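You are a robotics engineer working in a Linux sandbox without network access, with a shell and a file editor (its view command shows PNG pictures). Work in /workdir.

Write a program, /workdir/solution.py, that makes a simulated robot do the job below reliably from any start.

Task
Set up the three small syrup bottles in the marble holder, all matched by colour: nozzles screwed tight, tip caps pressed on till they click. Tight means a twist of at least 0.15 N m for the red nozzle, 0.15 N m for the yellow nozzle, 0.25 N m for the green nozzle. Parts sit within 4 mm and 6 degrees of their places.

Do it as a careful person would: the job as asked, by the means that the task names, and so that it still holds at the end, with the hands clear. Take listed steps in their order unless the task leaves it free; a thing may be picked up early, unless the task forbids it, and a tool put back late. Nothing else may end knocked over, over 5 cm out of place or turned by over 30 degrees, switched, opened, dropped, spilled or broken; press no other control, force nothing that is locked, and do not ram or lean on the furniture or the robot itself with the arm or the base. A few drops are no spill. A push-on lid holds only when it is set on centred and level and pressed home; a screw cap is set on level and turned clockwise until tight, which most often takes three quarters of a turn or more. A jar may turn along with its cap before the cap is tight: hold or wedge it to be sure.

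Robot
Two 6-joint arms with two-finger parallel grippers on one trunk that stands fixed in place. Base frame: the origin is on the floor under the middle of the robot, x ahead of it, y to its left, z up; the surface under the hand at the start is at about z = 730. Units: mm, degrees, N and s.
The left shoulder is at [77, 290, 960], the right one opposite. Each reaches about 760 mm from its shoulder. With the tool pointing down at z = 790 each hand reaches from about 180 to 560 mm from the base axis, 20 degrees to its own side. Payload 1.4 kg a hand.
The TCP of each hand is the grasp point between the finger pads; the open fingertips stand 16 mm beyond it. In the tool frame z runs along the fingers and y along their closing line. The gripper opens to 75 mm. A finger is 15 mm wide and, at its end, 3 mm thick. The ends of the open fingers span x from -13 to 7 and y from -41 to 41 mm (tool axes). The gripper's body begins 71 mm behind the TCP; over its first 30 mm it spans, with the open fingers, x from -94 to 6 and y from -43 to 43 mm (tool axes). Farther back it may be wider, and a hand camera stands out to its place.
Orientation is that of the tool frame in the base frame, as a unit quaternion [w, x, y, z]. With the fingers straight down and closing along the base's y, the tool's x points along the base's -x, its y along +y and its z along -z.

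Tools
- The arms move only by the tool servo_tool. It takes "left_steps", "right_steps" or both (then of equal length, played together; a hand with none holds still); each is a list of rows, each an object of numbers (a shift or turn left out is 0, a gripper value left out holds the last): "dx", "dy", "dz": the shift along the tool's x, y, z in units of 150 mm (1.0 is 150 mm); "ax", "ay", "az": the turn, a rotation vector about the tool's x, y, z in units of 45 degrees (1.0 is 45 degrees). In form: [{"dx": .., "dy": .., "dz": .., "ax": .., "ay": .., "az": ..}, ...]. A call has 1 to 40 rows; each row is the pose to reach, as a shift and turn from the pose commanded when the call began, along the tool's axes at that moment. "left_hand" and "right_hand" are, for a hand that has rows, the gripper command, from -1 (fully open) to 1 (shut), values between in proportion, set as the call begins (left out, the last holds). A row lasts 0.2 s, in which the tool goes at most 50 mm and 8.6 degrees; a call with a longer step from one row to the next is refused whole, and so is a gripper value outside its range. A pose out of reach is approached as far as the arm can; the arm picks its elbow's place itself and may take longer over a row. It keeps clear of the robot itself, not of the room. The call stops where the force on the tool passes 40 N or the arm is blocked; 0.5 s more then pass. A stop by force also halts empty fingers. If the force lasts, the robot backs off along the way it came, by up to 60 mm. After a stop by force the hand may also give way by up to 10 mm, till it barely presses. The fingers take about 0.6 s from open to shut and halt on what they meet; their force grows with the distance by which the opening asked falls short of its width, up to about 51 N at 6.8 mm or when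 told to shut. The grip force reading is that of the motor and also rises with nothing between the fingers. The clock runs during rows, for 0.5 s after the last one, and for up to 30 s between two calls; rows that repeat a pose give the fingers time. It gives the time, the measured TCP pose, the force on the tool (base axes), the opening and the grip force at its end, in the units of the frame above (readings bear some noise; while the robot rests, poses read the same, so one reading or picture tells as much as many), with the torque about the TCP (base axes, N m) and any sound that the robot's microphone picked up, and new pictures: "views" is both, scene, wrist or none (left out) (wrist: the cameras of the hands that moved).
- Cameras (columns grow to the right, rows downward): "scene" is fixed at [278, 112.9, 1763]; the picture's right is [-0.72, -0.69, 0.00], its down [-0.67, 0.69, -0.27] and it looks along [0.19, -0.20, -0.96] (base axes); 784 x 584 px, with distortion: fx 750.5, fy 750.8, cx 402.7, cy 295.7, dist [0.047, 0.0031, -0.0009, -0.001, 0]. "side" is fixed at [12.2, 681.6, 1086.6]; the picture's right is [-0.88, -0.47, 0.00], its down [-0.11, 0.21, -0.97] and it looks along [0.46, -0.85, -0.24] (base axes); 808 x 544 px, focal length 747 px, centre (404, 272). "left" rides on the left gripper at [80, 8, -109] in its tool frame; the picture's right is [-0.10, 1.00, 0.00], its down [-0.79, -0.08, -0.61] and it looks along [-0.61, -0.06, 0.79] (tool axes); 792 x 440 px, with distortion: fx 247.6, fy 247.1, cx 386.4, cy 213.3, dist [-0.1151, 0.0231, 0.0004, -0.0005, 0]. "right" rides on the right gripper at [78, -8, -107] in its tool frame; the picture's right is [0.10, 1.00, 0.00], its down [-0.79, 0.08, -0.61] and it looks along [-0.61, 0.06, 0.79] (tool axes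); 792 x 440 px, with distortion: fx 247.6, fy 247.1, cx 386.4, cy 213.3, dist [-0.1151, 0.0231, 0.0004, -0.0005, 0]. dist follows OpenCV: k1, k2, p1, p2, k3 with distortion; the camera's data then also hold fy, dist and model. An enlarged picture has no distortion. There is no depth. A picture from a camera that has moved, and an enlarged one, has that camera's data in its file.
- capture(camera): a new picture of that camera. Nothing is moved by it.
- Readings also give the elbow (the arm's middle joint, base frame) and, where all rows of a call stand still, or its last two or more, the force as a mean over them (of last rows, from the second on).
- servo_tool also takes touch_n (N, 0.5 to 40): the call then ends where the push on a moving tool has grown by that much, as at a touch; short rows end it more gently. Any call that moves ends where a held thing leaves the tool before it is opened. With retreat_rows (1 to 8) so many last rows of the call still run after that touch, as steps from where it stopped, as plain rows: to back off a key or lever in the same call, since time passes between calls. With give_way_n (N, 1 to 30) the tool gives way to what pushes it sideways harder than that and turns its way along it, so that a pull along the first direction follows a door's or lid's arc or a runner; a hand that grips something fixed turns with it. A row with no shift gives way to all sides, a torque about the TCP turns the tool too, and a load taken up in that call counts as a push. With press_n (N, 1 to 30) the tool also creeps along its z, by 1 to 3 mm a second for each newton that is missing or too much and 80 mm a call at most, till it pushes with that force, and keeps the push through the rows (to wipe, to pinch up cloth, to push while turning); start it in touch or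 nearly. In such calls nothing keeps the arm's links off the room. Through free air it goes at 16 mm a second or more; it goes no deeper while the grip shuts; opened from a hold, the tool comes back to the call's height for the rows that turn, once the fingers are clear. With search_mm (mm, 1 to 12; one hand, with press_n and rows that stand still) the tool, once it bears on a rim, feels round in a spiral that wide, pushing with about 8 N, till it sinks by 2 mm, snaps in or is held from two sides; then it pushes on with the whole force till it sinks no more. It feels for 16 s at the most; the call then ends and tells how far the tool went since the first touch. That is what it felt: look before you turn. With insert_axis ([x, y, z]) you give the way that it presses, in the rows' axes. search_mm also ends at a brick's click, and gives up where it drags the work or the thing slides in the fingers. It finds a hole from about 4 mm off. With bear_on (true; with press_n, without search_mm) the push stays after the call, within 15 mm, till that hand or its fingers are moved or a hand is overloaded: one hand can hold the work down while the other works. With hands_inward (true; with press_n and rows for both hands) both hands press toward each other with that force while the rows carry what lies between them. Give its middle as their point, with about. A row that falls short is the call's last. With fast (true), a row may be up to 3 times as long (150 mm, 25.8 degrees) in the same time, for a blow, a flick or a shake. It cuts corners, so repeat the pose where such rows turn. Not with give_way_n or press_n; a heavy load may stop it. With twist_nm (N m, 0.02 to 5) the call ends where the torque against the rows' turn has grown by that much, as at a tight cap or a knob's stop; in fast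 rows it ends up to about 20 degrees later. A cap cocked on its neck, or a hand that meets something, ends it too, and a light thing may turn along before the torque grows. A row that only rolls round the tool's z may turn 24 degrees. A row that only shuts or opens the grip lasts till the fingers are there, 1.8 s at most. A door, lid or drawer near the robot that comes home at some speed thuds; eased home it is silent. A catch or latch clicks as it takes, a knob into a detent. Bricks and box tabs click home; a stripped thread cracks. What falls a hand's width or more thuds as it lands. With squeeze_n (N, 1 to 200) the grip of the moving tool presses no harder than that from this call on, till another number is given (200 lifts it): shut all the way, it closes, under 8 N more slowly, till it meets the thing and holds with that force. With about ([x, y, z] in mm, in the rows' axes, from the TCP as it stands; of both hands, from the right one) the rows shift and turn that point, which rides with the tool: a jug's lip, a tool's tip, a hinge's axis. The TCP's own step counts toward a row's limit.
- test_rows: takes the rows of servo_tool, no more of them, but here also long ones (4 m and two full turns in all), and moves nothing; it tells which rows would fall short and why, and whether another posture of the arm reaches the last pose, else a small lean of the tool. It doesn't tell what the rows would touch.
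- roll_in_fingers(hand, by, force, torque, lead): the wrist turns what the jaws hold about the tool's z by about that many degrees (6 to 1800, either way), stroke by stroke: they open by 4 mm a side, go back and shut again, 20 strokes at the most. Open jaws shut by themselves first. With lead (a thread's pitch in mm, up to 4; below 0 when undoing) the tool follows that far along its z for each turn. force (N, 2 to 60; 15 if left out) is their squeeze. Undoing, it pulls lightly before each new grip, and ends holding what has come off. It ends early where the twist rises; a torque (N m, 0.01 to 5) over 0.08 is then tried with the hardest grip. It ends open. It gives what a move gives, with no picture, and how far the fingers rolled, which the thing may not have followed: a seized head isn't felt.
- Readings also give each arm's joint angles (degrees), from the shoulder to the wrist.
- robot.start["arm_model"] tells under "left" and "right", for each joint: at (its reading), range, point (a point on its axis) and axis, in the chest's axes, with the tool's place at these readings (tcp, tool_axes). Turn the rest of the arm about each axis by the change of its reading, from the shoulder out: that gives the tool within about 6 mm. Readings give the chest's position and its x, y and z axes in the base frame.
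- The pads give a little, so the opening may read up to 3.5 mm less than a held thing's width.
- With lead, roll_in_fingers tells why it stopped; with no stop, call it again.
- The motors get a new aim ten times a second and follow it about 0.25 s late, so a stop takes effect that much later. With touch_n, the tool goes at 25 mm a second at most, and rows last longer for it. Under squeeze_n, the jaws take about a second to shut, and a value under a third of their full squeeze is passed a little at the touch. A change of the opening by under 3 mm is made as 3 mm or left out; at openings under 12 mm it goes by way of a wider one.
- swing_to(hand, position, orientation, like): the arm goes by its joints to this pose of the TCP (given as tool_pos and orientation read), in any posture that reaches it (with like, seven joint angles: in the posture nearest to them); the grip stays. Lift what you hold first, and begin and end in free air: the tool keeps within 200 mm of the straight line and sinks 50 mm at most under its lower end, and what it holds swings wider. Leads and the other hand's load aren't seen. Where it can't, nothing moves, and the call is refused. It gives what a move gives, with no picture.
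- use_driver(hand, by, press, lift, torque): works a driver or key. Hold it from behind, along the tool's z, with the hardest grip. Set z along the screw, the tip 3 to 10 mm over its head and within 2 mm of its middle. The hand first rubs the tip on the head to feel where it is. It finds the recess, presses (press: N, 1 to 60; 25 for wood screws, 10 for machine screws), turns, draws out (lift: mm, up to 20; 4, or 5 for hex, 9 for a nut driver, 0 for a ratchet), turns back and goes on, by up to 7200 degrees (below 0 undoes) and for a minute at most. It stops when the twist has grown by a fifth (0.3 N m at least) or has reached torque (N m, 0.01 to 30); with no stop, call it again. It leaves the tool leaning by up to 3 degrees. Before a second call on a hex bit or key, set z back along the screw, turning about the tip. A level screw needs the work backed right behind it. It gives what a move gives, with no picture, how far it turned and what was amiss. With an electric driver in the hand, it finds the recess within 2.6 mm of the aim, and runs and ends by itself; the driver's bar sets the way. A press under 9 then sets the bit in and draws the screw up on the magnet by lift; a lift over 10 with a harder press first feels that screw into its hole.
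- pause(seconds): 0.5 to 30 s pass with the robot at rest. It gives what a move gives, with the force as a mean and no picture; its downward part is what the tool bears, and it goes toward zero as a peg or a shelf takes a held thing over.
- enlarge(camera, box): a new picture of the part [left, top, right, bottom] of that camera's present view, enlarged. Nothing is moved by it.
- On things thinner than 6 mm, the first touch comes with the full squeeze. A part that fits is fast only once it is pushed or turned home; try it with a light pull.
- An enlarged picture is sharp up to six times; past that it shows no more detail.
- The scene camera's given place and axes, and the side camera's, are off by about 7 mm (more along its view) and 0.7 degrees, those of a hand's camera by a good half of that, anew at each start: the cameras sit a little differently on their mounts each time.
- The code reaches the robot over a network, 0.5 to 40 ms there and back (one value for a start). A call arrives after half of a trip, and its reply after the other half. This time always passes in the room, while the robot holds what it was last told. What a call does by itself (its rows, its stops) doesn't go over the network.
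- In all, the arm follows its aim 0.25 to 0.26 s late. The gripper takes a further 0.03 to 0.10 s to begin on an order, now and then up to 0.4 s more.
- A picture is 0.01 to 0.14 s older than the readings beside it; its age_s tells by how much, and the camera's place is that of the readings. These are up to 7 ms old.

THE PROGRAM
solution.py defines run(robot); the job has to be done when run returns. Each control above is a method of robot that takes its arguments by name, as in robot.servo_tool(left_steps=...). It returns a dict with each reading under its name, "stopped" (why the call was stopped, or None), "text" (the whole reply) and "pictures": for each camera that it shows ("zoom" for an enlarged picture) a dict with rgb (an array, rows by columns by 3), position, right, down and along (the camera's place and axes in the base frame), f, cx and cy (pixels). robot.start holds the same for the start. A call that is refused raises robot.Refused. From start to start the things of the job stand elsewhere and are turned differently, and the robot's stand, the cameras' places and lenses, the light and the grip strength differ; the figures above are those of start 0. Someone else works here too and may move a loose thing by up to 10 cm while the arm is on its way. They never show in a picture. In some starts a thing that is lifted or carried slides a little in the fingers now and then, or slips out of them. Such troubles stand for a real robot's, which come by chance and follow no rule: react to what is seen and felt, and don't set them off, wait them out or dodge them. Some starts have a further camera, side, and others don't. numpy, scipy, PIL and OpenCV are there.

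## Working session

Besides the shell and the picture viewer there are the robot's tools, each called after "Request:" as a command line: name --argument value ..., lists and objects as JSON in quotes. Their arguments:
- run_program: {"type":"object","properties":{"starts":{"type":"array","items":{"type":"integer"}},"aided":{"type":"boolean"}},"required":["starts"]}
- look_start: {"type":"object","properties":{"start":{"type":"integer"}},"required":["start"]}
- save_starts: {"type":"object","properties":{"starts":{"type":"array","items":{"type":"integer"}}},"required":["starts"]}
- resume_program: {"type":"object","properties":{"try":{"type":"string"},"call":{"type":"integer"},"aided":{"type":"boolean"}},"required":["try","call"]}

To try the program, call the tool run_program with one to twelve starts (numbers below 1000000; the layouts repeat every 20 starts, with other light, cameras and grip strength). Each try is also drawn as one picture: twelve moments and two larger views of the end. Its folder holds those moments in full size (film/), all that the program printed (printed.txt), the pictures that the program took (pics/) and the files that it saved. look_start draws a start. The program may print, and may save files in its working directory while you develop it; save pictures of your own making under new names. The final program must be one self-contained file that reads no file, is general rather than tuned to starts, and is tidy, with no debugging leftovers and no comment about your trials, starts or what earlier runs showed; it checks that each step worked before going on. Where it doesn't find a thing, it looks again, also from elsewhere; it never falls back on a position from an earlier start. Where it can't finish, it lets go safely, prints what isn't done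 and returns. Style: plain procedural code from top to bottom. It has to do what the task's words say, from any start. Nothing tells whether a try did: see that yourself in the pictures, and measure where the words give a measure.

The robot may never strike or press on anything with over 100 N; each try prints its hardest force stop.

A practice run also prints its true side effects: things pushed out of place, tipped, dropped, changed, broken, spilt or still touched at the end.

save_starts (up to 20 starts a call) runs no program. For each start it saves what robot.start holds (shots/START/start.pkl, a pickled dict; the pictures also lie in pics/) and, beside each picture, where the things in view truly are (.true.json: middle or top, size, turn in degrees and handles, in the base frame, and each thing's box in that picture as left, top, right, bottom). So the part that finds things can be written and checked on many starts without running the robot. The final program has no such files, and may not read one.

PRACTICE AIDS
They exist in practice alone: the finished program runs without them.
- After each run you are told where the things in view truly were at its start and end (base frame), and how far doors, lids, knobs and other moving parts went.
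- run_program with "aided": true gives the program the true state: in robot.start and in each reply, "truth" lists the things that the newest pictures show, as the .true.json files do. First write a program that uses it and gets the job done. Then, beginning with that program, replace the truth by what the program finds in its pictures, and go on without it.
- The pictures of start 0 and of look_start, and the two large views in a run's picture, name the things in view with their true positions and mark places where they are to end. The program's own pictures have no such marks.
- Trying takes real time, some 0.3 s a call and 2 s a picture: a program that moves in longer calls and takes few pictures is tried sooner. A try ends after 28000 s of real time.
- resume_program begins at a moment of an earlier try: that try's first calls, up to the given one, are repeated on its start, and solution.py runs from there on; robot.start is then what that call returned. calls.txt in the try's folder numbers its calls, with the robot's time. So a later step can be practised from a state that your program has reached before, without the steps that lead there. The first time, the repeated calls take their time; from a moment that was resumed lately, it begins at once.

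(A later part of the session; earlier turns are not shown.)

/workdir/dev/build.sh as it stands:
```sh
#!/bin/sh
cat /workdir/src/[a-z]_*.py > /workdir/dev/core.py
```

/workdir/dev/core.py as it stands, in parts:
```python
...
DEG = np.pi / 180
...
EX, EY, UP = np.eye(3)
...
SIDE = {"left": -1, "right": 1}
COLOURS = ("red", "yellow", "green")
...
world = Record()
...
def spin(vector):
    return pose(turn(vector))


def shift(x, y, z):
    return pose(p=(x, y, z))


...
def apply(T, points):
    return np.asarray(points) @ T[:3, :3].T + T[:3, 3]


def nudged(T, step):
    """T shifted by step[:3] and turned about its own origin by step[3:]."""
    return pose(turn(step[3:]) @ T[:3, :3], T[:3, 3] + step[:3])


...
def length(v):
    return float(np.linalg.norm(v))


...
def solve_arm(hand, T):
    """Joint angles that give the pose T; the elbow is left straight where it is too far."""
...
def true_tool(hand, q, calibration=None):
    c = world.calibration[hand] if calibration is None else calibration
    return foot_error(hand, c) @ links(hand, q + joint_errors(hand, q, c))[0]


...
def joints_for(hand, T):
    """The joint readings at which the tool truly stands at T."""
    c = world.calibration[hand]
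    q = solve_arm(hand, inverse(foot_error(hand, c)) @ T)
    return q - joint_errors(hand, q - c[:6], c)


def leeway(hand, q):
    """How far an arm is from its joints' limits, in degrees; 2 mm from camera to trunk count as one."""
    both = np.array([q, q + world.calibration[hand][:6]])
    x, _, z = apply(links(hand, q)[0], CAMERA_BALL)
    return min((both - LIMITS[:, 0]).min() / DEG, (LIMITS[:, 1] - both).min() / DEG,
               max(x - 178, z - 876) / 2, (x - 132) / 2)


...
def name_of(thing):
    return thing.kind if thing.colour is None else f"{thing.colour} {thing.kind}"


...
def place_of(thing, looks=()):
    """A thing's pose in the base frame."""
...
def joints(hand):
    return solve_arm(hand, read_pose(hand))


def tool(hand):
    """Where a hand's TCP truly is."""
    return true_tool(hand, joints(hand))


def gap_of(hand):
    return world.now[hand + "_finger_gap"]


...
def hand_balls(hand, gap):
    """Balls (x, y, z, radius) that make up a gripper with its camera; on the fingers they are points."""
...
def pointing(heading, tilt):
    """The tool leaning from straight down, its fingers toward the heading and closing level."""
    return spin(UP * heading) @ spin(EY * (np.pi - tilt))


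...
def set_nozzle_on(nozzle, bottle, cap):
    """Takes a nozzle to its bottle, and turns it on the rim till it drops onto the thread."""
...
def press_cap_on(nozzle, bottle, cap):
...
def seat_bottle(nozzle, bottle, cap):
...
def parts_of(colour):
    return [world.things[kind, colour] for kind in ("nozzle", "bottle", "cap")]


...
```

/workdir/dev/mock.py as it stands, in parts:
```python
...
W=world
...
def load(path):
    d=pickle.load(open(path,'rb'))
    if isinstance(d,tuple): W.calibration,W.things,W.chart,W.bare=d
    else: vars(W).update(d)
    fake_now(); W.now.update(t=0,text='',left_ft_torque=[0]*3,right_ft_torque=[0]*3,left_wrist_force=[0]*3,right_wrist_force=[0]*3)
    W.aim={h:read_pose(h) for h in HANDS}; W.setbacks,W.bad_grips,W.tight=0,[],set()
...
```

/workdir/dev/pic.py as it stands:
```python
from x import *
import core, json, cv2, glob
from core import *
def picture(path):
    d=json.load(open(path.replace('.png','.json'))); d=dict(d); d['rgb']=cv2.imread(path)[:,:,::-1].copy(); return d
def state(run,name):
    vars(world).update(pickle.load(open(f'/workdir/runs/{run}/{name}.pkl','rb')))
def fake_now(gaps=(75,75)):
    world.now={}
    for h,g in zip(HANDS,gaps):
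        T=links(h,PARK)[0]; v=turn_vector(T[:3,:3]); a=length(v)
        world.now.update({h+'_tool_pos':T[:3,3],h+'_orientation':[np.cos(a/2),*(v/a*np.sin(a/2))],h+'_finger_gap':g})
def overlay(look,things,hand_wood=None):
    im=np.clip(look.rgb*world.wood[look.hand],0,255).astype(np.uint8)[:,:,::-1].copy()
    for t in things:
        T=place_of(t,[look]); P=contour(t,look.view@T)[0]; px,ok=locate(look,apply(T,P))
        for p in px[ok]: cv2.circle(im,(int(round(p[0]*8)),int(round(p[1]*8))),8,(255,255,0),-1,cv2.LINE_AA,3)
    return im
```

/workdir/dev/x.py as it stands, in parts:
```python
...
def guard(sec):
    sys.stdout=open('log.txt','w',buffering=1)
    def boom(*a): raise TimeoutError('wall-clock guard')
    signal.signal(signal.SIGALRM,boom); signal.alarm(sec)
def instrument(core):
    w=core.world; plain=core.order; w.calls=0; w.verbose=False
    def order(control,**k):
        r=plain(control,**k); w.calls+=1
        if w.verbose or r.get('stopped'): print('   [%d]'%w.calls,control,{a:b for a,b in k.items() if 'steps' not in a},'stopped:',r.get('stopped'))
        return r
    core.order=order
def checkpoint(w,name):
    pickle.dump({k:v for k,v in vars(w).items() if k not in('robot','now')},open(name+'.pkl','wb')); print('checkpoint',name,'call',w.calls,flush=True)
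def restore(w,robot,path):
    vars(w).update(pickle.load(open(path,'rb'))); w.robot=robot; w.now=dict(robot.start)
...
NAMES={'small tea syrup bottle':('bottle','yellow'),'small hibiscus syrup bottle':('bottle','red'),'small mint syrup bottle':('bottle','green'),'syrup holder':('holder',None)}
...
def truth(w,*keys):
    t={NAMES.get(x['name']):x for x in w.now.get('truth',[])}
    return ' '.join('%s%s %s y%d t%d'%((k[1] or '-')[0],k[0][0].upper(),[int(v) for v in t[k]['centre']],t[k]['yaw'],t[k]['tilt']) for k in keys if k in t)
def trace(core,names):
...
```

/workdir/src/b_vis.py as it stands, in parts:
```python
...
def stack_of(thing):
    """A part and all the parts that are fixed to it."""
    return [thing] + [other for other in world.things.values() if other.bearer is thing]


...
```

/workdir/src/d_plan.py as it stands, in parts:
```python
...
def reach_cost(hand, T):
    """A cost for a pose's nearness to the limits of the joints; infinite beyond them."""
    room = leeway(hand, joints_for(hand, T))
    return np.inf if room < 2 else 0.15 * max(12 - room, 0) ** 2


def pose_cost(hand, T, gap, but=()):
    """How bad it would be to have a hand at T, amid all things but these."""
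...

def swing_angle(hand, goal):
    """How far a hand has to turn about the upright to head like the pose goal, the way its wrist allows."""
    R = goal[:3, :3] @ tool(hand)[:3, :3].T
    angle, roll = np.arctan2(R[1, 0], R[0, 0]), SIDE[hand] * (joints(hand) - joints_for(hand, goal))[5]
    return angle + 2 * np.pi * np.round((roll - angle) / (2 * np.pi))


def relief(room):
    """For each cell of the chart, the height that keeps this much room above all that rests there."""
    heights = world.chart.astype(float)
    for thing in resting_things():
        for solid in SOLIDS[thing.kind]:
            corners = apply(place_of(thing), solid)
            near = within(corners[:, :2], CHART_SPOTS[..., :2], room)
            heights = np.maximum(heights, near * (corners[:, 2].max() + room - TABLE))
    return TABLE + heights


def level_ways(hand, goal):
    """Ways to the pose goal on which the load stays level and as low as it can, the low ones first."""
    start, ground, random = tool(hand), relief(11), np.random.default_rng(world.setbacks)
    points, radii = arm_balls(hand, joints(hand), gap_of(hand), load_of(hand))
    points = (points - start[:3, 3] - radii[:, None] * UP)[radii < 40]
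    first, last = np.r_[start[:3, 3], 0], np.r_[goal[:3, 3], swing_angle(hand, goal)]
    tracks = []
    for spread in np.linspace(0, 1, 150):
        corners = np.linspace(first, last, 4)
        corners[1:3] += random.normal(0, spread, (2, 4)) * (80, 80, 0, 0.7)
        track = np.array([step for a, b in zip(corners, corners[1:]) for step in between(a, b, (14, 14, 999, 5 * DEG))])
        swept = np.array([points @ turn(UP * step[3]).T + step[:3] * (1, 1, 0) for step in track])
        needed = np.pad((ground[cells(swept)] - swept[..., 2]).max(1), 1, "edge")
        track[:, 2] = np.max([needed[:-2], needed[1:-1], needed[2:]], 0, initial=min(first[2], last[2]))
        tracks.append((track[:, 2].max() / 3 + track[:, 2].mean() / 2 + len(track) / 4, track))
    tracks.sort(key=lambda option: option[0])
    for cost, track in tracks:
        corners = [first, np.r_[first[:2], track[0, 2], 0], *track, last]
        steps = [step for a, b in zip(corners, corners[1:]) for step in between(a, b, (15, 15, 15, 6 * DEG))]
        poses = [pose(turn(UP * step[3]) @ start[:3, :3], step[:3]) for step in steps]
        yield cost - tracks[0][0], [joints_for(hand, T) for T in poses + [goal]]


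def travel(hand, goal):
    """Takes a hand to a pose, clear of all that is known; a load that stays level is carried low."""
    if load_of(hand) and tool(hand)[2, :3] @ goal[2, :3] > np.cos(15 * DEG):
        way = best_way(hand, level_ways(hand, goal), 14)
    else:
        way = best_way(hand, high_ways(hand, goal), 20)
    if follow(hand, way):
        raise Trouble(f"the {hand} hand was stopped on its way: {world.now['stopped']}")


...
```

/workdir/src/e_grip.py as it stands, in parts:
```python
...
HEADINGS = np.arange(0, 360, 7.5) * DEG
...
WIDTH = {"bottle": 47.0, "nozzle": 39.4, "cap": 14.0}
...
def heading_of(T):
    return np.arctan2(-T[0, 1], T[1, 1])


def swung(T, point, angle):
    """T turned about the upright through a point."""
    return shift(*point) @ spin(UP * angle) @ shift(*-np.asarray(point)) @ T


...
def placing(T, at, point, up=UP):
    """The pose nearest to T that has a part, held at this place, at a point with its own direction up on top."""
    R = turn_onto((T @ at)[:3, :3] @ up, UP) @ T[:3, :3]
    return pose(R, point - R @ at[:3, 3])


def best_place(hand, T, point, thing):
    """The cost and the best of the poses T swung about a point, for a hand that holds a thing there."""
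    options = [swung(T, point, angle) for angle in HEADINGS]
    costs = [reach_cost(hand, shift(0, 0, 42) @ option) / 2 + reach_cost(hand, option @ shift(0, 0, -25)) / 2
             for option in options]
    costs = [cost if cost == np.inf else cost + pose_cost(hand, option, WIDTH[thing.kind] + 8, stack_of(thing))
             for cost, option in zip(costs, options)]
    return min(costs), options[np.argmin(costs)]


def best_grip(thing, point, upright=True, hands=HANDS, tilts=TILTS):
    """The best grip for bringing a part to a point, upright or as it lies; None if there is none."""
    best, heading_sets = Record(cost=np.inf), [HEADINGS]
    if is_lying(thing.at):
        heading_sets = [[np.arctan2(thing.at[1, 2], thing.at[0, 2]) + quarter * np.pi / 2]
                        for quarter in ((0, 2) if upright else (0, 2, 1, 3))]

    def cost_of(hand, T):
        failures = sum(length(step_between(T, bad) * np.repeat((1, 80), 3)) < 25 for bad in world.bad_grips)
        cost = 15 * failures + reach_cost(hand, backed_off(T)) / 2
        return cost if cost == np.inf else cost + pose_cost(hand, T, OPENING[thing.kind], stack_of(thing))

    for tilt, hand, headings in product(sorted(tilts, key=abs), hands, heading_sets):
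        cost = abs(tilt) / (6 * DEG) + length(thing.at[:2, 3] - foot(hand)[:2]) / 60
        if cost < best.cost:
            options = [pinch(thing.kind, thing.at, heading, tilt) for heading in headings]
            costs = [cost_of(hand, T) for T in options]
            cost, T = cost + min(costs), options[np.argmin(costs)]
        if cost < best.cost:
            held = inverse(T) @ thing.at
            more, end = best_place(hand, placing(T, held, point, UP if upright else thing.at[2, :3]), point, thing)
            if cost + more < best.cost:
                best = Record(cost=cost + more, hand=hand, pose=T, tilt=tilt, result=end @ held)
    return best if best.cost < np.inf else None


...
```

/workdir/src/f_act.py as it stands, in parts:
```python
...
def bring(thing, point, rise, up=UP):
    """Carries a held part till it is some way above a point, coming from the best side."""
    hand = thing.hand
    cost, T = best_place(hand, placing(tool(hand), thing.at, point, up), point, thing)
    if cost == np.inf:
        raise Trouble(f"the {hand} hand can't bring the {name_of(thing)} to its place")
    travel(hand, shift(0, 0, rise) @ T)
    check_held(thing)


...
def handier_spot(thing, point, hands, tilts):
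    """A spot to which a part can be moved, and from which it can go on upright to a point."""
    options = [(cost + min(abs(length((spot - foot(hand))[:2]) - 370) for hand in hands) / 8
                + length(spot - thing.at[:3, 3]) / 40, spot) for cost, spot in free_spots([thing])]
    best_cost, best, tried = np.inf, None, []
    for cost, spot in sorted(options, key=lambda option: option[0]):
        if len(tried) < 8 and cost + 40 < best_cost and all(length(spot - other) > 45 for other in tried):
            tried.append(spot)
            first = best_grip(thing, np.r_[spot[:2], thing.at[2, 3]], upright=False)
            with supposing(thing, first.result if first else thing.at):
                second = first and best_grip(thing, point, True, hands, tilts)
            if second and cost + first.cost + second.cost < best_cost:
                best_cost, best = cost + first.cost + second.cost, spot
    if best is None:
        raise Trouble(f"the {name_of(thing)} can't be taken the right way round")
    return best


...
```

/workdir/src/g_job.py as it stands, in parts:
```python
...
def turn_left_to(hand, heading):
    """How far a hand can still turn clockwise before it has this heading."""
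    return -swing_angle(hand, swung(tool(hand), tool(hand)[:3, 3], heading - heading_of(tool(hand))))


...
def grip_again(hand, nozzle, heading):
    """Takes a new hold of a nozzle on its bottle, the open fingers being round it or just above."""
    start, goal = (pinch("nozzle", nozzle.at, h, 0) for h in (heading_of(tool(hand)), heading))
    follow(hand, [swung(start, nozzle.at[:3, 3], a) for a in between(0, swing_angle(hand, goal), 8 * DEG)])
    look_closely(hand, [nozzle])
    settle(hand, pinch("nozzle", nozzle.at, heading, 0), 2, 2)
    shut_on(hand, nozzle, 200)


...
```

View /workdir/dev/v.png

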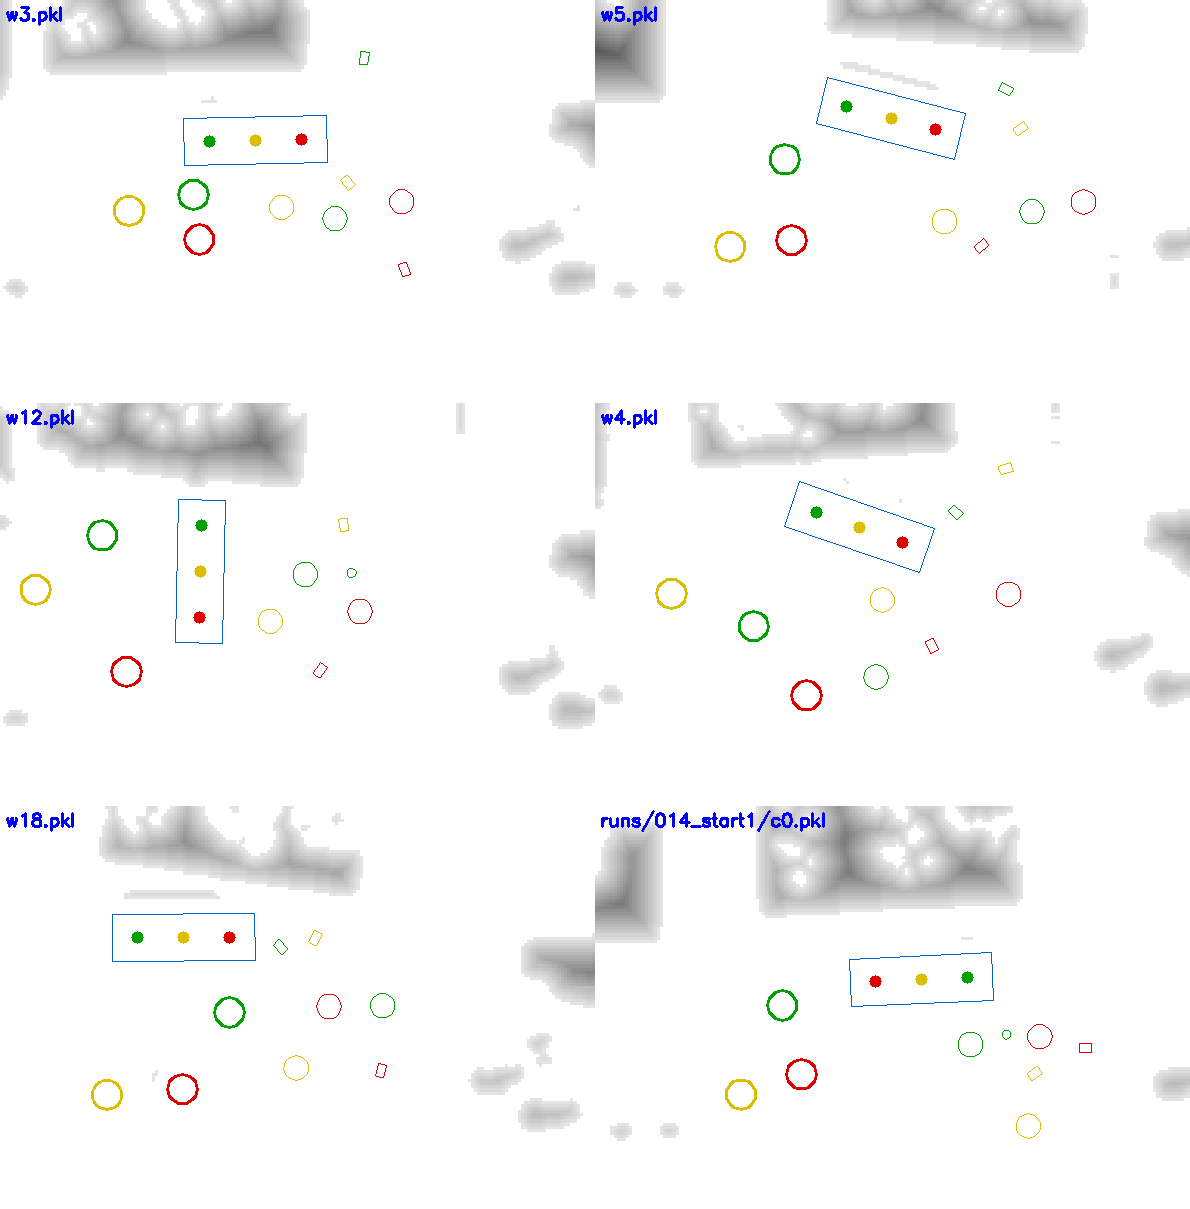

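```bash
cd /workdir/dev; cat > t30.py <<'E'
from x import *
import json,glob
for k in range(20):
    f=glob.glob(f'../shots/{k}/**/*scene*.true.json',recursive=True)[0]
    seen={}
    for f in glob.glob(f'../shots/{k}/**/*.true.json',recursive=True):
        d=json.load(open(f)); d=d if isinstance(d,list) else d.get('things',d)
        for t in d:
            if t['name'] in NAMES: seen[NAMES[t['name']]]=t
    out=[]
    for kind in('cap','nozzle','bottle'):
        r=[min(np.hypot(t['centre'][0]-60,t['centre'][1]-s*300) for s in(1,-1)) for (a,c),t in seen.items() if a==kind]
        out.append(kind+' '+str(sorted(map(int,r))))
    h=seen.get(('holder',None)); w=[]
    if h:
        a=np.radians(h['yaw']); w=[int(min(np.hypot(h['centre'][0]+u*np.cos(a)-60,h['centre'][1]+u*np.sin(a)-s*300) for s in(1,-1))) for u in(-74,0,74)]
    print(k,*out,'wells',w,h and (h['centre'][:2],h['yaw']))
E
timeout 60 python t30.py; python - <<'E'
import pickle,sys; sys.path.insert(0,'.')
from pic import *
for k in (3,4,13):
    cal,things,_,_=pickle.load(open(f'w{k}.pkl','rb')); print(k,cal['right'][:9].round(2),[(c,things['cap',c].at[:2,3].round(),things['cap',c].at[:2,2].round(2)) for c in COLOURS])
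E
```

```text
0 cap [439, 454, 524] nozzle [339, 377, 517] bottle [315, 357, 483] wells [482, 515, 556] ([516.0, 60.0], 32.0)
1 cap [346, 381, 416] nozzle [266, 402, 422] bottle [316, 377, 472] wells [565, 550, 524] ([553.0, -55.0], -88.0)
2 cap [252, 536, 578] nozzle [319, 386, 403] bottle [408, 466, 547] wells [559, 587, 547] ([565.0, 0.0], 95.0)
3 cap [355, 521, 698] nozzle [460, 478, 512] bottle [407, 428, 472] wells [616, 589, 562] ([601.0, 67.0], 91.0)
4 cap [451, 632, 681] nozzle [430, 481, 537] bottle [343, 422, 471] wells [621, 625, 625] ([636.0, 55.0], 71.0)
5 cap [401, 567, 634] nozzle [431, 441, 463] bottle [376, 408, 530] wells [641, 650, 603] ([639.0, -3.0], -105.0)
6 cap [376, 429, 558] nozzle [310, 384, 450] bottle [301, 401, 425] wells [466, 533, 599] ([508.0, 10.0], -10.0)
7 cap [348, 596, 640] nozzle [419, 460, 490] bottle [338, 447, 461] wells [607, 546, 488] ([538.0, 36.0], -173.0)
8 cap [342, 454, 589] nozzle [265, 336, 438] bottle [328, 421, 507] wells [559, 496, 436] ([480.0, -36.0], 179.0)
9 cap [389, 532, 573] nozzle [419, 451, 464] bottle [375, 429, 564] wells [659, 675, 645] ([672.0, -14.0], -92.0)
10 cap [310, 457, 475] nozzle [256, 373, 407] bottle [247, 300, 385] wells [416, 483, 552] ([472.0, 47.0], -9.0)
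11 cap [245, 318, 422] nozzle [266, 369, 370] bottle [288, 367, 455] wells [445, 511, 509] ([475.0, 1.0], -61.0)
12 cap [423, 532, 608] nozzle [470, 483, 564] bottle [329, 477, 549] wells [439, 510, 582] ([550.0, 157.0], -1.0)
13 cap [323, 428, 591] nozzle [305, 426, 513] bottle [359, 454, 522] wells [635, 616, 594] ([629.0, -62.0], -88.0)
14 cap [296, 381, 494] nozzle [391, 405, 435] bottle [254, 281, 416] wells [449, 482, 523] ([503.0, 109.0], -83.0)
15 cap [408, 424, 631] nozzle [329, 353, 459] bottle [339, 400, 501] wells [461, 535, 608] ([545.0, 74.0], -20.0)
16 cap [385, 503, 539] nozzle [382, 445, 459] bottle [299, 384, 440] wells [426, 499, 571] ([502.0, 68.0], -16.0)
17 cap [312, 546, 656] nozzle [393, 440, 590] bottle [248, 471, 471] wells [400, 474, 548] ([494.0, 108.0], -22.0)
18 cap [375, 601, 612] nozzle [453, 470, 505] bottle [297, 328, 470] wells [584, 563, 551] ([611.0, 182.0], 91.0)
19 cap [360, 492, 538] nozzle [423, 429, 448] bottle [317, 423, 492] wells [612, 555, 502] ([565.0, 68.0], -163.0)
3 [  0.     0.     0.    -0.09   0.    -0.1  -14.31   1.87   4.14] [('red', array([ 395., -174.]), array([0.94, 0.33])), ('yellow', array([535., -83.]), array([0.79, 0.61])), ('green', array([ 735., -109.]), array([ 1. , -0.1]))]
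4 [-0.01  0.01  0.01 -0.   -0.03 -0.08 -4.88 -0.33 -2.49] [('red', array([438., -65.]), array([0.9 , 0.43])), ('yellow', array([ 723., -184.]), array([-0.32,  0.95])), ('green', array([ 653., -103.]), array([0.7 , 0.71]))]
13 [ 0.    0.01  0.01 -0.06  0.03 -0.   -7.2  -0.36 -1.27] [('red', array([ 365., -186.]), array([-0.09,  1.  ])), ('yellow', array([ 465., -151.]), array([-0.92,  0.39])), ('green', array([ 650., -222.]), array([-0.26,  0.97]))]
```

```bash
cd /workdir/dev; cat > t31.py <<'E'
from mock import *
load('w2.pkl'); W.calibration['right']=np.zeros(18); h='right'
for gap,zc in((26,8),(22,10),(0,4)):
  print('gap',gap,'height of tip centre',zc)
  for roll in (0,15,30,45,60,75,90):
    best=(0,)
    for tilt,head in product(range(40,70),(-20,-10,0,10,20)):
        R=pointing(head*DEG,tilt*DEG)@spin(UP*roll*DEG)
        own=hand_balls(h,gap); P=apply(R,own[:,:3]-(1,0,11))
        body=(P[:,2]-own[:,3])[own[:,3]>0].min()+zc; fing=P[own[:,3]==0,2].min()+zc
        if body<2 or fing<-2.5: continue
        lo,hi=500,800
        for _ in range(9):
            r=(lo+hi)/2; T=shift(60+r,-300,TABLE+zc)@R@shift(-1,0,-11)
            if leeway(h,solve_arm(h,T))>1: lo=r
            else: hi=r
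        if lo>best[0]: best=(round(lo),tilt,head,round(body),round(fing,1))
    print('  roll',roll,best)
E
timeout 300 python t31.py
```

```text
gap 26 height of tip centre 8
  roll 0 (700, 51, 0, 3, np.float64(0.8))
  roll 15 (700, 51, 0, 4, np.float64(-2.2))
  roll 30 (0,)
  roll 45 (0,)
  roll 60 (0,)
  roll 75 (0,)
  roll 90 (0,)
gap 22 height of tip centre 10
  roll 0 (703, 52, 0, 2, np.float64(2.8))
  roll 15 (704, 52, -10, 3, np.float64(0.1))
  roll 30 (714, 54, -10, 3, np.float64(-2.2))
  roll 45 (682, 42, -10, 42, np.float64(-2.4))
  roll 60 (0,)
  roll 75 (0,)
  roll 90 (710, 43, -20, 33, np.float64(-2.5))
gap 0 height of tip centre 4
  roll 0 (0,)
  roll 15 (0,)
  roll 30 (0,)
  roll 45 (0,)
  roll 60 (0,)
  roll 75 (746, 62, -20, 2, np.float64(-1.8))
  roll 90 (747, 60, -20, 3, np.float64(-0.6))
```

```bash
cd /workdir/dev; cat > t32.py <<'E'
from mock import *
import mock
for path in ('w5.pkl','w12.pkl'):
    load(path)
    def dbg(hand,ways,room,plain=mock.plain_way):
        if room==20: return plain(hand,ways,room)
        ways=list(ways); print(path,'start',joints(hand)/DEG,'goal',ways[0][1][-1]/DEG)
        for c,p in ways[:3]+ways[60:61]:
            print(round(c),len(p),'z',[int(true_tool(hand,q)[2,3]-730) for q in p][::2],'lee',[int(leeway(hand,q)) for q in p][::2])
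        return plain(hand,iter(ways),room)
    core.best_way=dbg
    try: core.set_nozzle_on(*parts_of('green'))
    except Trouble as e: print(e)
E
timeout 300 python t32.py
```

```text
w5.pkl start [  5.7   62.07  47.21  69.05  78.45 102.66] goal [ 52.52  39.74  87.57  51.53  97.74 -98.33]
0 53 z [98, 98, 98, 98, 96, 95, 94, 93, 92, 92, 92, 92, 93, 94, 95, 96, 98, 98, 98, 98, 98, 98, 98, 98, 98, 98, 98] lee [14, 14, 7, -11, -11, -11, -11, -11, -11, -11, -11, -11, -11, -11, -11, -11, -11, 1, 7, 12, 16, 20, 24, 28, 28, 19, 19]
0 53 z [98, 98, 98, 98, 97, 95, 94, 94, 93, 93, 92, 92, 93, 93, 94, 95, 96, 98, 98, 98, 98, 98, 98, 98, 98, 98, 98] lee [14, 14, 8, -4, -11, -11, -11, -11, -11, -11, -11, -11, -11, -11, -11, -11, -11, -11, 3, 9, 14, 19, 23, 28, 28, 19, 19]
0 53 z [98, 98, 98, 98, 96, 95, 94, 93, 92, 91, 91, 91, 91, 91, 92, 93, 94, 96, 98, 98, 98, 98, 98, 98, 98, 98, 98] lee [14, 14, 7, -11, -11, -11, -11, -11, -11, -11, -11, -11, -11, -11, -11, -11, -11, -11, -4, 6, 13, 18, 23, 28, 27, 19, 19]
0 54 z [98, 98, 98, 98, 98, 98, 98, 98, 98, 97, 95, 93, 92, 91, 90, 89, 89, 91, 94, 97, 98, 98, 98, 98, 98, 98, 98] lee [14, 17, 15, 12, 10, 8, 6, 5, 3, -11, -11, -11, -11, -11, -11, -11, -11, -11, -11, -11, 4, 12, 19, 24, 29, 23, 19]
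no free way for the left hand
w12.pkl start [   9.25   69.05   40.1    68.32  112.72 -103.48] goal [24.71 50.   77.23 68.53 65.96 60.92]
0 42 z [96, 96, 95, 93, 92, 92, 91, 91, 92, 93, 117, 130, 132, 134, 108, 96, 96, 96, 96, 96, 96] lee [13, 1, -10, -10, -11, -14, -17, -19, -21, -22, -25, -27, -28, -23, -13, -8, -4, 1, 8, 15, 19]
1 38 z [96, 96, 96, 96, 95, 95, 120, 133, 134, 134, 134, 121, 96, 96, 96, 96, 96, 96, 96] lee [13, 11, 2, -10, -13, -17, -21, -24, -20, -19, -21, -17, -11, -8, -3, 2, 8, 15, 19]
1 38 z [96, 96, 95, 93, 92, 91, 91, 92, 104, 127, 129, 132, 133, 134, 108, 96, 96, 96, 96] lee [13, 0, -10, -10, -11, -14, -17, -20, -22, -26, -27, -28, -27, -17, -9, -1, 6, 14, 19]
5 39 z [96, 96, 95, 94, 93, 105, 128, 126, 125, 125, 125, 126, 127, 130, 120, 96, 96, 96, 96, 96] lee [13, 5, -10, -10, -13, -17, -20, -23, -25, -26, -27, -27, -27, -26, -24, -13, 0, 9, 19, 19]
no free way for the left hand
```

```bash
cd /workdir; cat > dev/ed.py <<'E'
def sub(path, old, new, count=1):
    path='/workdir/src/'+path; s=open(path).read(); assert old in s, (path, old[:60]); open(path,'w').write(s.replace(old,new,count))
def cut(path, a, b, new):
    path='/workdir/src/'+path; s=open(path).read(); i=s.index(a); j=s.index(b,i+1) if b else len(s); open(path,'w').write(s[:i]+new+s[j:])
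E
cd dev; python - <<'E'
from ed import *
cut('d_plan.py','def swing_angle','def relief','''def swing_angle(hand, start, goal):
    """How far a hand has to turn about the upright from one pose to another, the way its wrist allows."""
    R = goal[:3, :3] @ start[:3, :3].T
    angle, roll = np.arctan2(R[1, 0], R[0, 0]), SIDE[hand] * (joints_for(hand, start) - joints_for(hand, goal))[5]
    return angle + 2 * np.pi * np.round((roll - angle) / (2 * np.pi))


def is_level_move(start, goal):
    return start[2, :3] @ goal[2, :3] > np.cos(15 * DEG)


''')
sub('d_plan.py','swing_angle(hand, goal)]','swing_angle(hand, start, goal)]')
sub('d_plan.py','tool(hand)[2, :3] @ goal[2, :3] > np.cos(15 * DEG)','is_level_move(tool(hand), goal)')
sub('g_job.py','-swing_angle(hand, swung(tool(hand), tool(hand)[:3, 3], heading - heading_of(tool(hand))))','-swing_angle(hand, T, swung(T, T[:3, 3], heading - heading_of(T)))')
sub('g_job.py','''before it has this heading."""
''','''before it has this heading."""
    T = tool(hand)
''')
sub('g_job.py','swing_angle(hand, goal), 8','swing_angle(hand, start, goal), 8')
cut('e_grip.py','def best_place','def best_grip','''def swing_cost(hand, start, goal):
    """A cost for carrying a part level from one pose to another; infinite if the arm can't."""
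    if not is_level_move(start, goal):
        return 0
    step = np.r_[(goal - start)[:3, 3], 0, 0, swing_angle(hand, start, goal)]
    on_the_way = [shift(0, 0, 30) @ nudged(start, step * share) for share in (0.25, 0.5, 0.75)]
    return abs(step[5]) / (40 * DEG) + max(reach_cost(hand, T) for T in on_the_way) / 2


def best_place(hand, start, thing, held, point, up):
    """The cost and the pose of the best heading for a hand, now at start, to have a held thing at a point."""
    T, best_cost, best = placing(start, held, point, up), np.inf, None
    for option in [swung(T, point, angle) for angle in HEADINGS]:
        cost = reach_cost(hand, shift(0, 0, 42) @ option) / 2 + reach_cost(hand, option @ shift(0, 0, -25)) / 2
        if cost < best_cost:
            cost += swing_cost(hand, start, option)
        if cost < best_cost:
            cost += pose_cost(hand, option, WIDTH[thing.kind] + 8, stack_of(thing))
        if cost < best_cost:
            best_cost, best = cost, option
    return best_cost, best


''')
sub('e_grip.py','best_place(hand, placing(T, held, point, UP if upright else thing.at[2, :3]), point, thing)','best_place(hand, T, thing, held, point, UP if upright else thing.at[2, :3])')
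sub('f_act.py','best_place(hand, placing(tool(hand), thing.at, point, up), point, thing)','best_place(hand, tool(hand), thing, thing.at, point, up)')
sub('f_act.py','length(spot - thing.at[:3, 3]) / 40','length(spot - thing.at[:3, 3]) / 12')
E
sh build.sh; (timeout 550 python mock.py 1 w0.pkl w1.pkl w2.pkl w3.pkl w4.pkl w5.pkl > m1.txt 2>&1 &  timeout 550 python mock.py 1 w6.pkl w7.pkl w12.pkl w13.pkl w17.pkl w18.pkl > m2.txt 2>&1; wait); cat m1.txt m2.txt | sed 's/t-0/t0/g; s/MOVE bottle->//; s/ robot//'
```

```text
== w0.pkl holder [517.  57.] 32
   green B:l t0 h11 (360,0) N:r t0 h132 hold r arc6 c25 C:r t30 N:l t25 h49 | cpu 17 171
   yellow B:l t0 h11 (340,40) N:r t0 h132 hold l arc6 c26 C:r t30 N:l t20 h48 | cpu 17 173
   red B:l t0 h11 (320,-100) N:r t0 h132 hold r arc5 c20 C:r t0 h9 MOVE cap->(300,20) C:l t-5 N:r t20 h48 | cpu 17 193
== w1.pkl holder [549. -48.] 93
   red B:l t0 h10 (380,0) N:r t0 h131 hold l arc6 c16 C:r t-5 N:r t-15 h47 | cpu 4 169
   yellow B:l t0 h11 (380,0) N:r t0 h132 hold l arc6 c16 C:r t-5 N:r t-25 h47 | cpu 5 178
   green B:l t0 h10 (380,0) N:r t0 h131 hold l arc6 c16 C:r t0 h157 N:l t25 h47 | cpu 6 176
== w2.pkl holder [558.   1.] 95
   red B:l t0 h10 (380,0) N:r t0 h131 hold l arc6 c15 C:r t0 h9 MOVE cap->(360,-140) C:r t25 N:r t25 h48 | cpu 6 184
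   yellow B:l t0 h10 (380,0) N:r t0 h131 hold l arc6 c15 C:r t20 h9 MOVE cap->(400,-120) C:r t-5 N:r t30 h48 | cpu 7 204
   green B:l t-15 h10 (380,0) N:r t0 h131 hold l arc6 c15 C:r t10 h9 MOVE cap->(420,-220) C:r t-5 N:l t25 h48 | cpu 7 204
== w3.pkl holder [603.  67.] 91
   red B:l t0 h10 (360,0) N:r t0 h131 hold r arc5 c21 C:r t30 N:l t40 h48 | cpu 9 160
   yellow B:l t0 h10 (360,0) N:l t0 h131 hold r arc5 c21 C:r t25 N:l t30 h48 | cpu 8 162
   green B:l t0 h10 (380,20) N:l t0 h131 hold l arc5 c18 TROUBLE press_cap_on the green cap can't be taken the right way round
== w4.pkl holder [629.  52.] 71
   green B:l t30 h24 (460,-140) N:r t0 h130 hold l arc6 c29 C:r t40 N:l t40 h47 | cpu 12 176
   yellow B:l t0 h9 (380,20) N:l t0 h130 hold l arc6 c15 C:r t50 h9 MOVE cap->(400,-180) C:r t-5 N:l t40 h47 | cpu 17 186
   red B:l t0 h10 (420,60) N:r t5 h10 MOVE nozzle->(340,-20) N:l t0 h131 hold r arc6 c18 C:l t-5 N:l t40 h48 | cpu 17 195
== w5.pkl holder [638.   1.] 75
   green B:l t-10 h11 (380,0) N:r t0 h131 hold l arc6 c15 C:r t45 h9 MOVE cap->(420,-240) C:r t30 N:l t45 h47 | cpu 10 212
   yellow B:l t0 h11 (380,0) N:r t0 h132 hold l arc6 c15 C:r t25 h8 MOVE cap->(420,-240) C:r t-5 N:l t50 h47 | cpu 12 198
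   red B:l t0 h11 (380,0) N:r t0 h132 hold l arc6 c15 C:r t-5 N:r t35 h47 | cpu 10 173
== w6.pkl holder [514.   8.] 170
   red B:l t0 h10 (420,140) N:r t0 h24 MOVE nozzle->(360,-60) N:l t0 h131 hold r arc6 c20 C:r t30 N:l t35 h48 | cpu 22 184
   yellow B:l t0 h10 (420,140) N:l t0 h131 hold r arc6 c20 C:r t25 N:l t-15 h48 | cpu 12 157
   green B:l t-5 h47 (400,-100) N:r t0 h131 hold l arc6 c17 C:r t25 N:r t15 h48 | cpu 8 175
== w7.pkl holder [539.  41.] 7
   green B:l t0 h24 (340,-60) N:r t0 h131 hold r arc5 c21 C:r t45 N:r t50 h48 | cpu 8 162
   yellow B:l t0 h18 (340,-60) N:r t0 h131 hold r arc5 c21 C:r t45 N:l t25 h48 | cpu 9 170
   red B:l t0 h10 (340,-60) N:r t0 h131 hold r arc5 c21 C:r t-10 N:r t20 h48 | cpu 8 152
== w12.pkl holder [557. 156.] -1
   green B:l t25 h47 (360,40) N:r t20 h9 MOVE nozzle->(420,-200) N:r t0 h130 hold l arc7 c17 C:r t0 h157 N:l t35 h47 | cpu 22 200
   yellow B:l t0 h47 (360,40) N:l t0 h130 hold l arc7 c17 C:r t30 N:l t20 h47 | cpu 18 158
   red B:l t0 h10 (300,120) N:r t0 h10 MOVE nozzle->(300,0) N:l t0 h131 hold l arc5 c21 C:r t-5 N:l t5 h48 | cpu 9 195
== w13.pkl holder [633. -67.] 92
   red B:l t0 h11 (380,-20) N:r t0 h132 hold r arc6 c14 C:r t-5 N:r t35 h48 | cpu 13 159
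   yellow B:l t0 h10 (380,-20) N:r t0 h131 hold r arc6 c14 TROUBLE press_cap_on no free way for the right hand
== w17.pkl holder [496. 107.] 158
   red B:l t0 h10 (380,20) N:r t0 h23 MOVE nozzle->(300,-60) N:l t0 h131 hold l arc5 c16 C:l t-10 N:l t25 h48 | cpu 13 182
   yellow B:l t0 h47 (380,20) N:l t0 h131 hold l arc5 c16 C:r t45 h9 MOVE cap->(420,-200) C:r t-5 N:l t10 h48 | cpu 13 182
   green B:l t0 h47 (380,0) N:r t30 h9 MOVE nozzle->(400,-140) N:r t0 h131 hold l arc6 c16 C:r t30 N:l t0 h48 | cpu 8 204
== w18.pkl holder [617. 182.] 90
   red B:l t0 h11 (300,-60) N:r t0 h132 hold r arc6 c28 C:r t25 N:l t35 h48 | cpu 15 157
   yellow B:l t0 h10 (320,-100) N:r t0 h131 hold r arc5 c21 C:r t35 h9 MOVE cap->(360,80) C:l t-5 N:l t30 h131 | cpu 20 198
   green B:l t0 h10 (380,0) N:r t0 h131 hold r arc6 c18 C:r t40 N:l t30 h48 | cpu 10 167
```

```bash
cd /workdir; cat >> dev/x.py <<'E'
def wire(core):
    w=core.world; instrument(core)
    trace(core,['best_grip','take','travel','look_closely','seek','move_over','line_up','best_work_spot','hole_evidence','steady','set_nozzle_on','tighten','press_cap_on','seat_bottle'])
    def note(tag,h,t):
        F=np.array(w.now[h+'_wrist_force']); M=np.array(w.now[h+'_ft_torque']); T=core.place_of(t)
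        keys={'cap':('nozzle','cap')}.get(t.kind,('bottle','nozzle'))
        print('  *[%d]'%w.calls,tag,'q7 %.0f'%(core.joints(h)[5]/core.DEG),core.name_of(t),T[:3,3].round(1),'tilt %.1f'%np.degrees(np.arccos(min(T[2,2],1))),'F',F,'Mz %.2f'%M[2],'gap',core.gap_of(h),truth(w,*[(k,t.colour) for k in keys]),flush=True)
    core.note=note
    plain=core.order
    def order(control,**k):
        r=plain(control,**k)
        for l in r.get('text','').split('\n'):
            if any(x in l for x in('sound','click','leant','out of reach','thud','crack')): print('   ![%d]'%w.calls,l[:170])
        return r
    core.order=order
E
cat > solution.py <<'E'
import sys; sys.path.insert(0,'/workdir/dev')
from x import *
import core; wire(core)
from core import *
def run(robot):
    guard(1200); restore(world,robot,'/workdir/runs/014_start2/c2.pkl'); world.calls=156
    world.setbacks,world.bad_grips,world.tight=0,[],set()
    core.press_cap_on(*parts_of('red')); checkpoint(world,'c3')
    core.seat_bottle(*parts_of('red')); checkpoint(world,'c4')
    order('capture',camera='scene'); print(truth(world,*[(k,'red') for k in ('nozzle','bottle','cap')],('holder',None)))
E
```

```text
(no output)
```

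Request:
resume_program --try "014_start2" --call 156 --aided true

```text
start 2: the program crashed; ended at 343 s after 36 calls; force stops 0; side effects: syrup red tip is still touched; picture: runs/019_start2/film.png
truly, at the start (base frame, mm): syrup holder middle [565.0, 0.0, 748.0], turned 95.0 degrees; small hibiscus syrup bottle middle [426.0, 118.0, 790.0], turned 60.0 degrees; small tea syrup bottle middle [526.0, 290.0, 790.0], turned -151.0 degrees; small mint syrup bottle middle [592.0, 169.0, 790.0], turned 98.0 degrees; red nozzle middle [423.0, -166.0, 749.0], turned 61.0 degrees; red tip cap middle [312.0, -287.0, 737.0], turned 177.0 degrees; yellow nozzle middle [378.0, -274.0, 749.0], turned -163.0 degrees; yellow tip cap middle [636.0, -243.0, 737.0], turned -83.0 degrees; green nozzle middle [458.0, -235.0, 749.0], turned -47.0 degrees; green tip cap middle [587.0, -197.0, 737.0], turned -28.0 degrees; timer pillar middle [384.0, 405.0, 787.0], turned -90.0 degrees; timer pillar middle [384.0, 335.0, 787.0], turned -90.0 degrees; thumb nut middle [312.0, 420.0, 738.0], turned -90.0 degrees; thumb nut middle [312.0, 345.0, 738.0], turned -90.0 degrees; peg board middle [384.0, 370.0, 747.0], turned -90.0 degrees; little cup middle [377.0, -455.0, 755.0], turned -90.0 degrees
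truly, at the end (base frame, mm): syrup holder middle [565.0, 0.0, 748.0], turned 95.0 degrees; small hibiscus syrup bottle middle [393.0, 23.0, 790.0], turned -26.0 degrees; small tea syrup bottle middle [526.0, 290.0, 790.0], turned -151.0 degrees; small mint syrup bottle middle [592.0, 169.0, 790.0], turned 98.0 degrees; red nozzle middle [393.0, 23.0, 857.0], turned -62.0 degrees; red tip cap middle [393.0, 21.0, 895.0], turned 101.0 degrees; yellow nozzle middle [378.0, -274.0, 749.0], turned -163.0 degrees; yellow tip cap middle [636.0, -243.0, 737.0], turned -83.0 degrees; green nozzle middle [458.0, -235.0, 749.0], turned -47.0 degrees; green tip cap middle [587.0, -197.0, 737.0], turned -28.0 degrees; timer pillar middle [384.0, 405.0, 787.0], turned -90.0 degrees; thumb nut middle [312.0, 420.0, 738.0], turned -90.0 degrees; timer pillar middle [384.0, 335.0, 787.0], turned -90.0 degrees; thumb nut middle [312.0, 345.0, 738.0], turned -90.0 degrees; peg board middle [384.0, 370.0, 747.0], turned -90.0 degrees; timer base middle [452.0, 570.0, 793.0], turned -90.0 degrees
Traceback (most recent call last):
  File "solution.py", line 8, in run
    core.press_cap_on(*parts_of('red')); checkpoint(world,'c3')
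    ~~~~~~~~~~~~~~~~~^^^^^^^^^^^^^^^^^^
  File "/workdir/dev/x.py", line 39, in g
    try: r=f(*a,**k); return r
           ~^^^^^^^^
  File "/workdir/dev/core.py", line 1663, in press_cap_on
    look = look_closely(hand, [cap, nozzle])
  File "/workdir/dev/x.py", line 39, in g
    try: r=f(*a,**k); return r
           ~^^^^^^^^
  File "/workdir/dev/core.py", line 1347, in look_closely
    raise Trouble(f"the {name_of(min(things, key=lambda thing: thing.fit))} isn't seen where it should be")
core.Trouble: the red nozzle isn't seen where it should be
```

```bash
cd /workdir; cat runs/019*/log.txt | cut -c1-260
```

```text
  [156-156 t276 cpu0.2] best_grip red cap [389.8  26.1 873.2] True -> right cost 24 head -4 tilt -5 
  [156-157 t285 cpu0.3] travel left [275.2 453.1 962.9] -> None 
  [158-159 t290 cpu0.1] travel right [ 311.7 -286.4  795. ] -> None 
  [160-161 t290 cpu0.0] look_closely right ['red cap'] -> ok red cap fit 0.64/66 [ 304.6 -285.5  736.1] | rC [312, -287, 737] y177 t90
  [161-161 t290 cpu0.0] hole_evidence [1] red cap -> -4.0 
  [161-161 t290 cpu0.2] best_grip red cap [389.8  26.1 873.2] True -> None 
 [156-161 t290 cpu0.9] take red cap [389.8  26.1 873.2] True -> False 
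 [161-161 t290 cpu0.2] best_grip red cap [ 380.  -120.   736.1] -> right cost 4 head 86 tilt 0 
 [161-161 t290 cpu0.7] best_grip red cap [389.8  26.1 873.2] True -> right cost 28 head -4 tilt 25 
   [161-161 t290 cpu0.2] best_grip red cap [ 380.  -120.   736.1] False -> right cost 4 head 86 tilt 0 
   [162-163 t300 cpu0.1] travel right [ 304.7 -284.5  794.7] -> None 
   [164-165 t300 cpu0.0] look_closely right ['red cap'] -> ok red cap fit 0.84/64 [ 305.6 -286.4  736. ] | rC [312, -287, 737] y177 t90
   [165-165 t300 cpu0.0] hole_evidence [1] red cap -> 0.0 
  [161-171 t306 cpu0.5] take red cap [ 380.  -120.   736.1] -> True 
  [171-172 t310 cpu0.4] travel right [ 380.1 -118.3  753.5] -> None 
 [161-178 t315 cpu1.0] move_over red cap [ 380. -120.  730.] -> None 
  [178-178 t315 cpu0.6] best_grip red cap [389.8  26.1 873.2] True -> right cost 28 head -3 tilt 30 
  [179-180 t325 cpu0.1] travel right [ 353.2 -117.8  789.8] -> None 
  [181-182 t325 cpu0.0] look_closely right ['red cap'] -> ok red cap fit 0.56/66 [ 378.4 -122.3  735.8] | rC [387, -122, 737] y-93 t90
  [182-182 t325 cpu0.0] hole_evidence [1] red cap -> 3.0421038 
 [178-188 t331 cpu0.9] take red cap [389.8  26.1 873.2] True -> True 
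 [188-190 t343 cpu0.1] travel right [374.5  25.7 897.2] -> None 
 [191-192 t343 cpu0.1] look_closely right ['red cap', 'red nozzle'] -> RAISED red cap fit 0.35/14 [386.6  21.9 901.3] red nozzle fit 0.20/4 [384.4  22.4 835.2] | rC [393, 21, 895] y101 t1 rN [393, 23, 857] y-62 t0
[156-192 t343 cpu4.0] press_cap_on red nozzle red bottle red cap -> RAISED 
```

```bash
cd /workdir; cat > dev/last.py <<'E'
import sys,glob,cv2,numpy as np
run=glob.glob('/workdir/runs/'+sys.argv[1]+'*')[0]; P=sorted(glob.glob(run+'/pics/*.png'),key=lambda p:int(p.split('/')[-1].split('_')[0]))
P=[P[int(i)] for i in sys.argv[2:]]; print([p.split('/')[-1] for p in P])
a=[cv2.resize(cv2.imread(p),(640,356)) for p in P]
if len(a)%2: a.append(a[0]*0)
cv2.imwrite('/workdir/dev/v.png',np.vstack([np.hstack(a[i:i+2]) for i in range(0,len(a),2)]))
E
python dev/last.py 019 -2 -1
```

```text
['225_right.png', '226_zoom.png']
```

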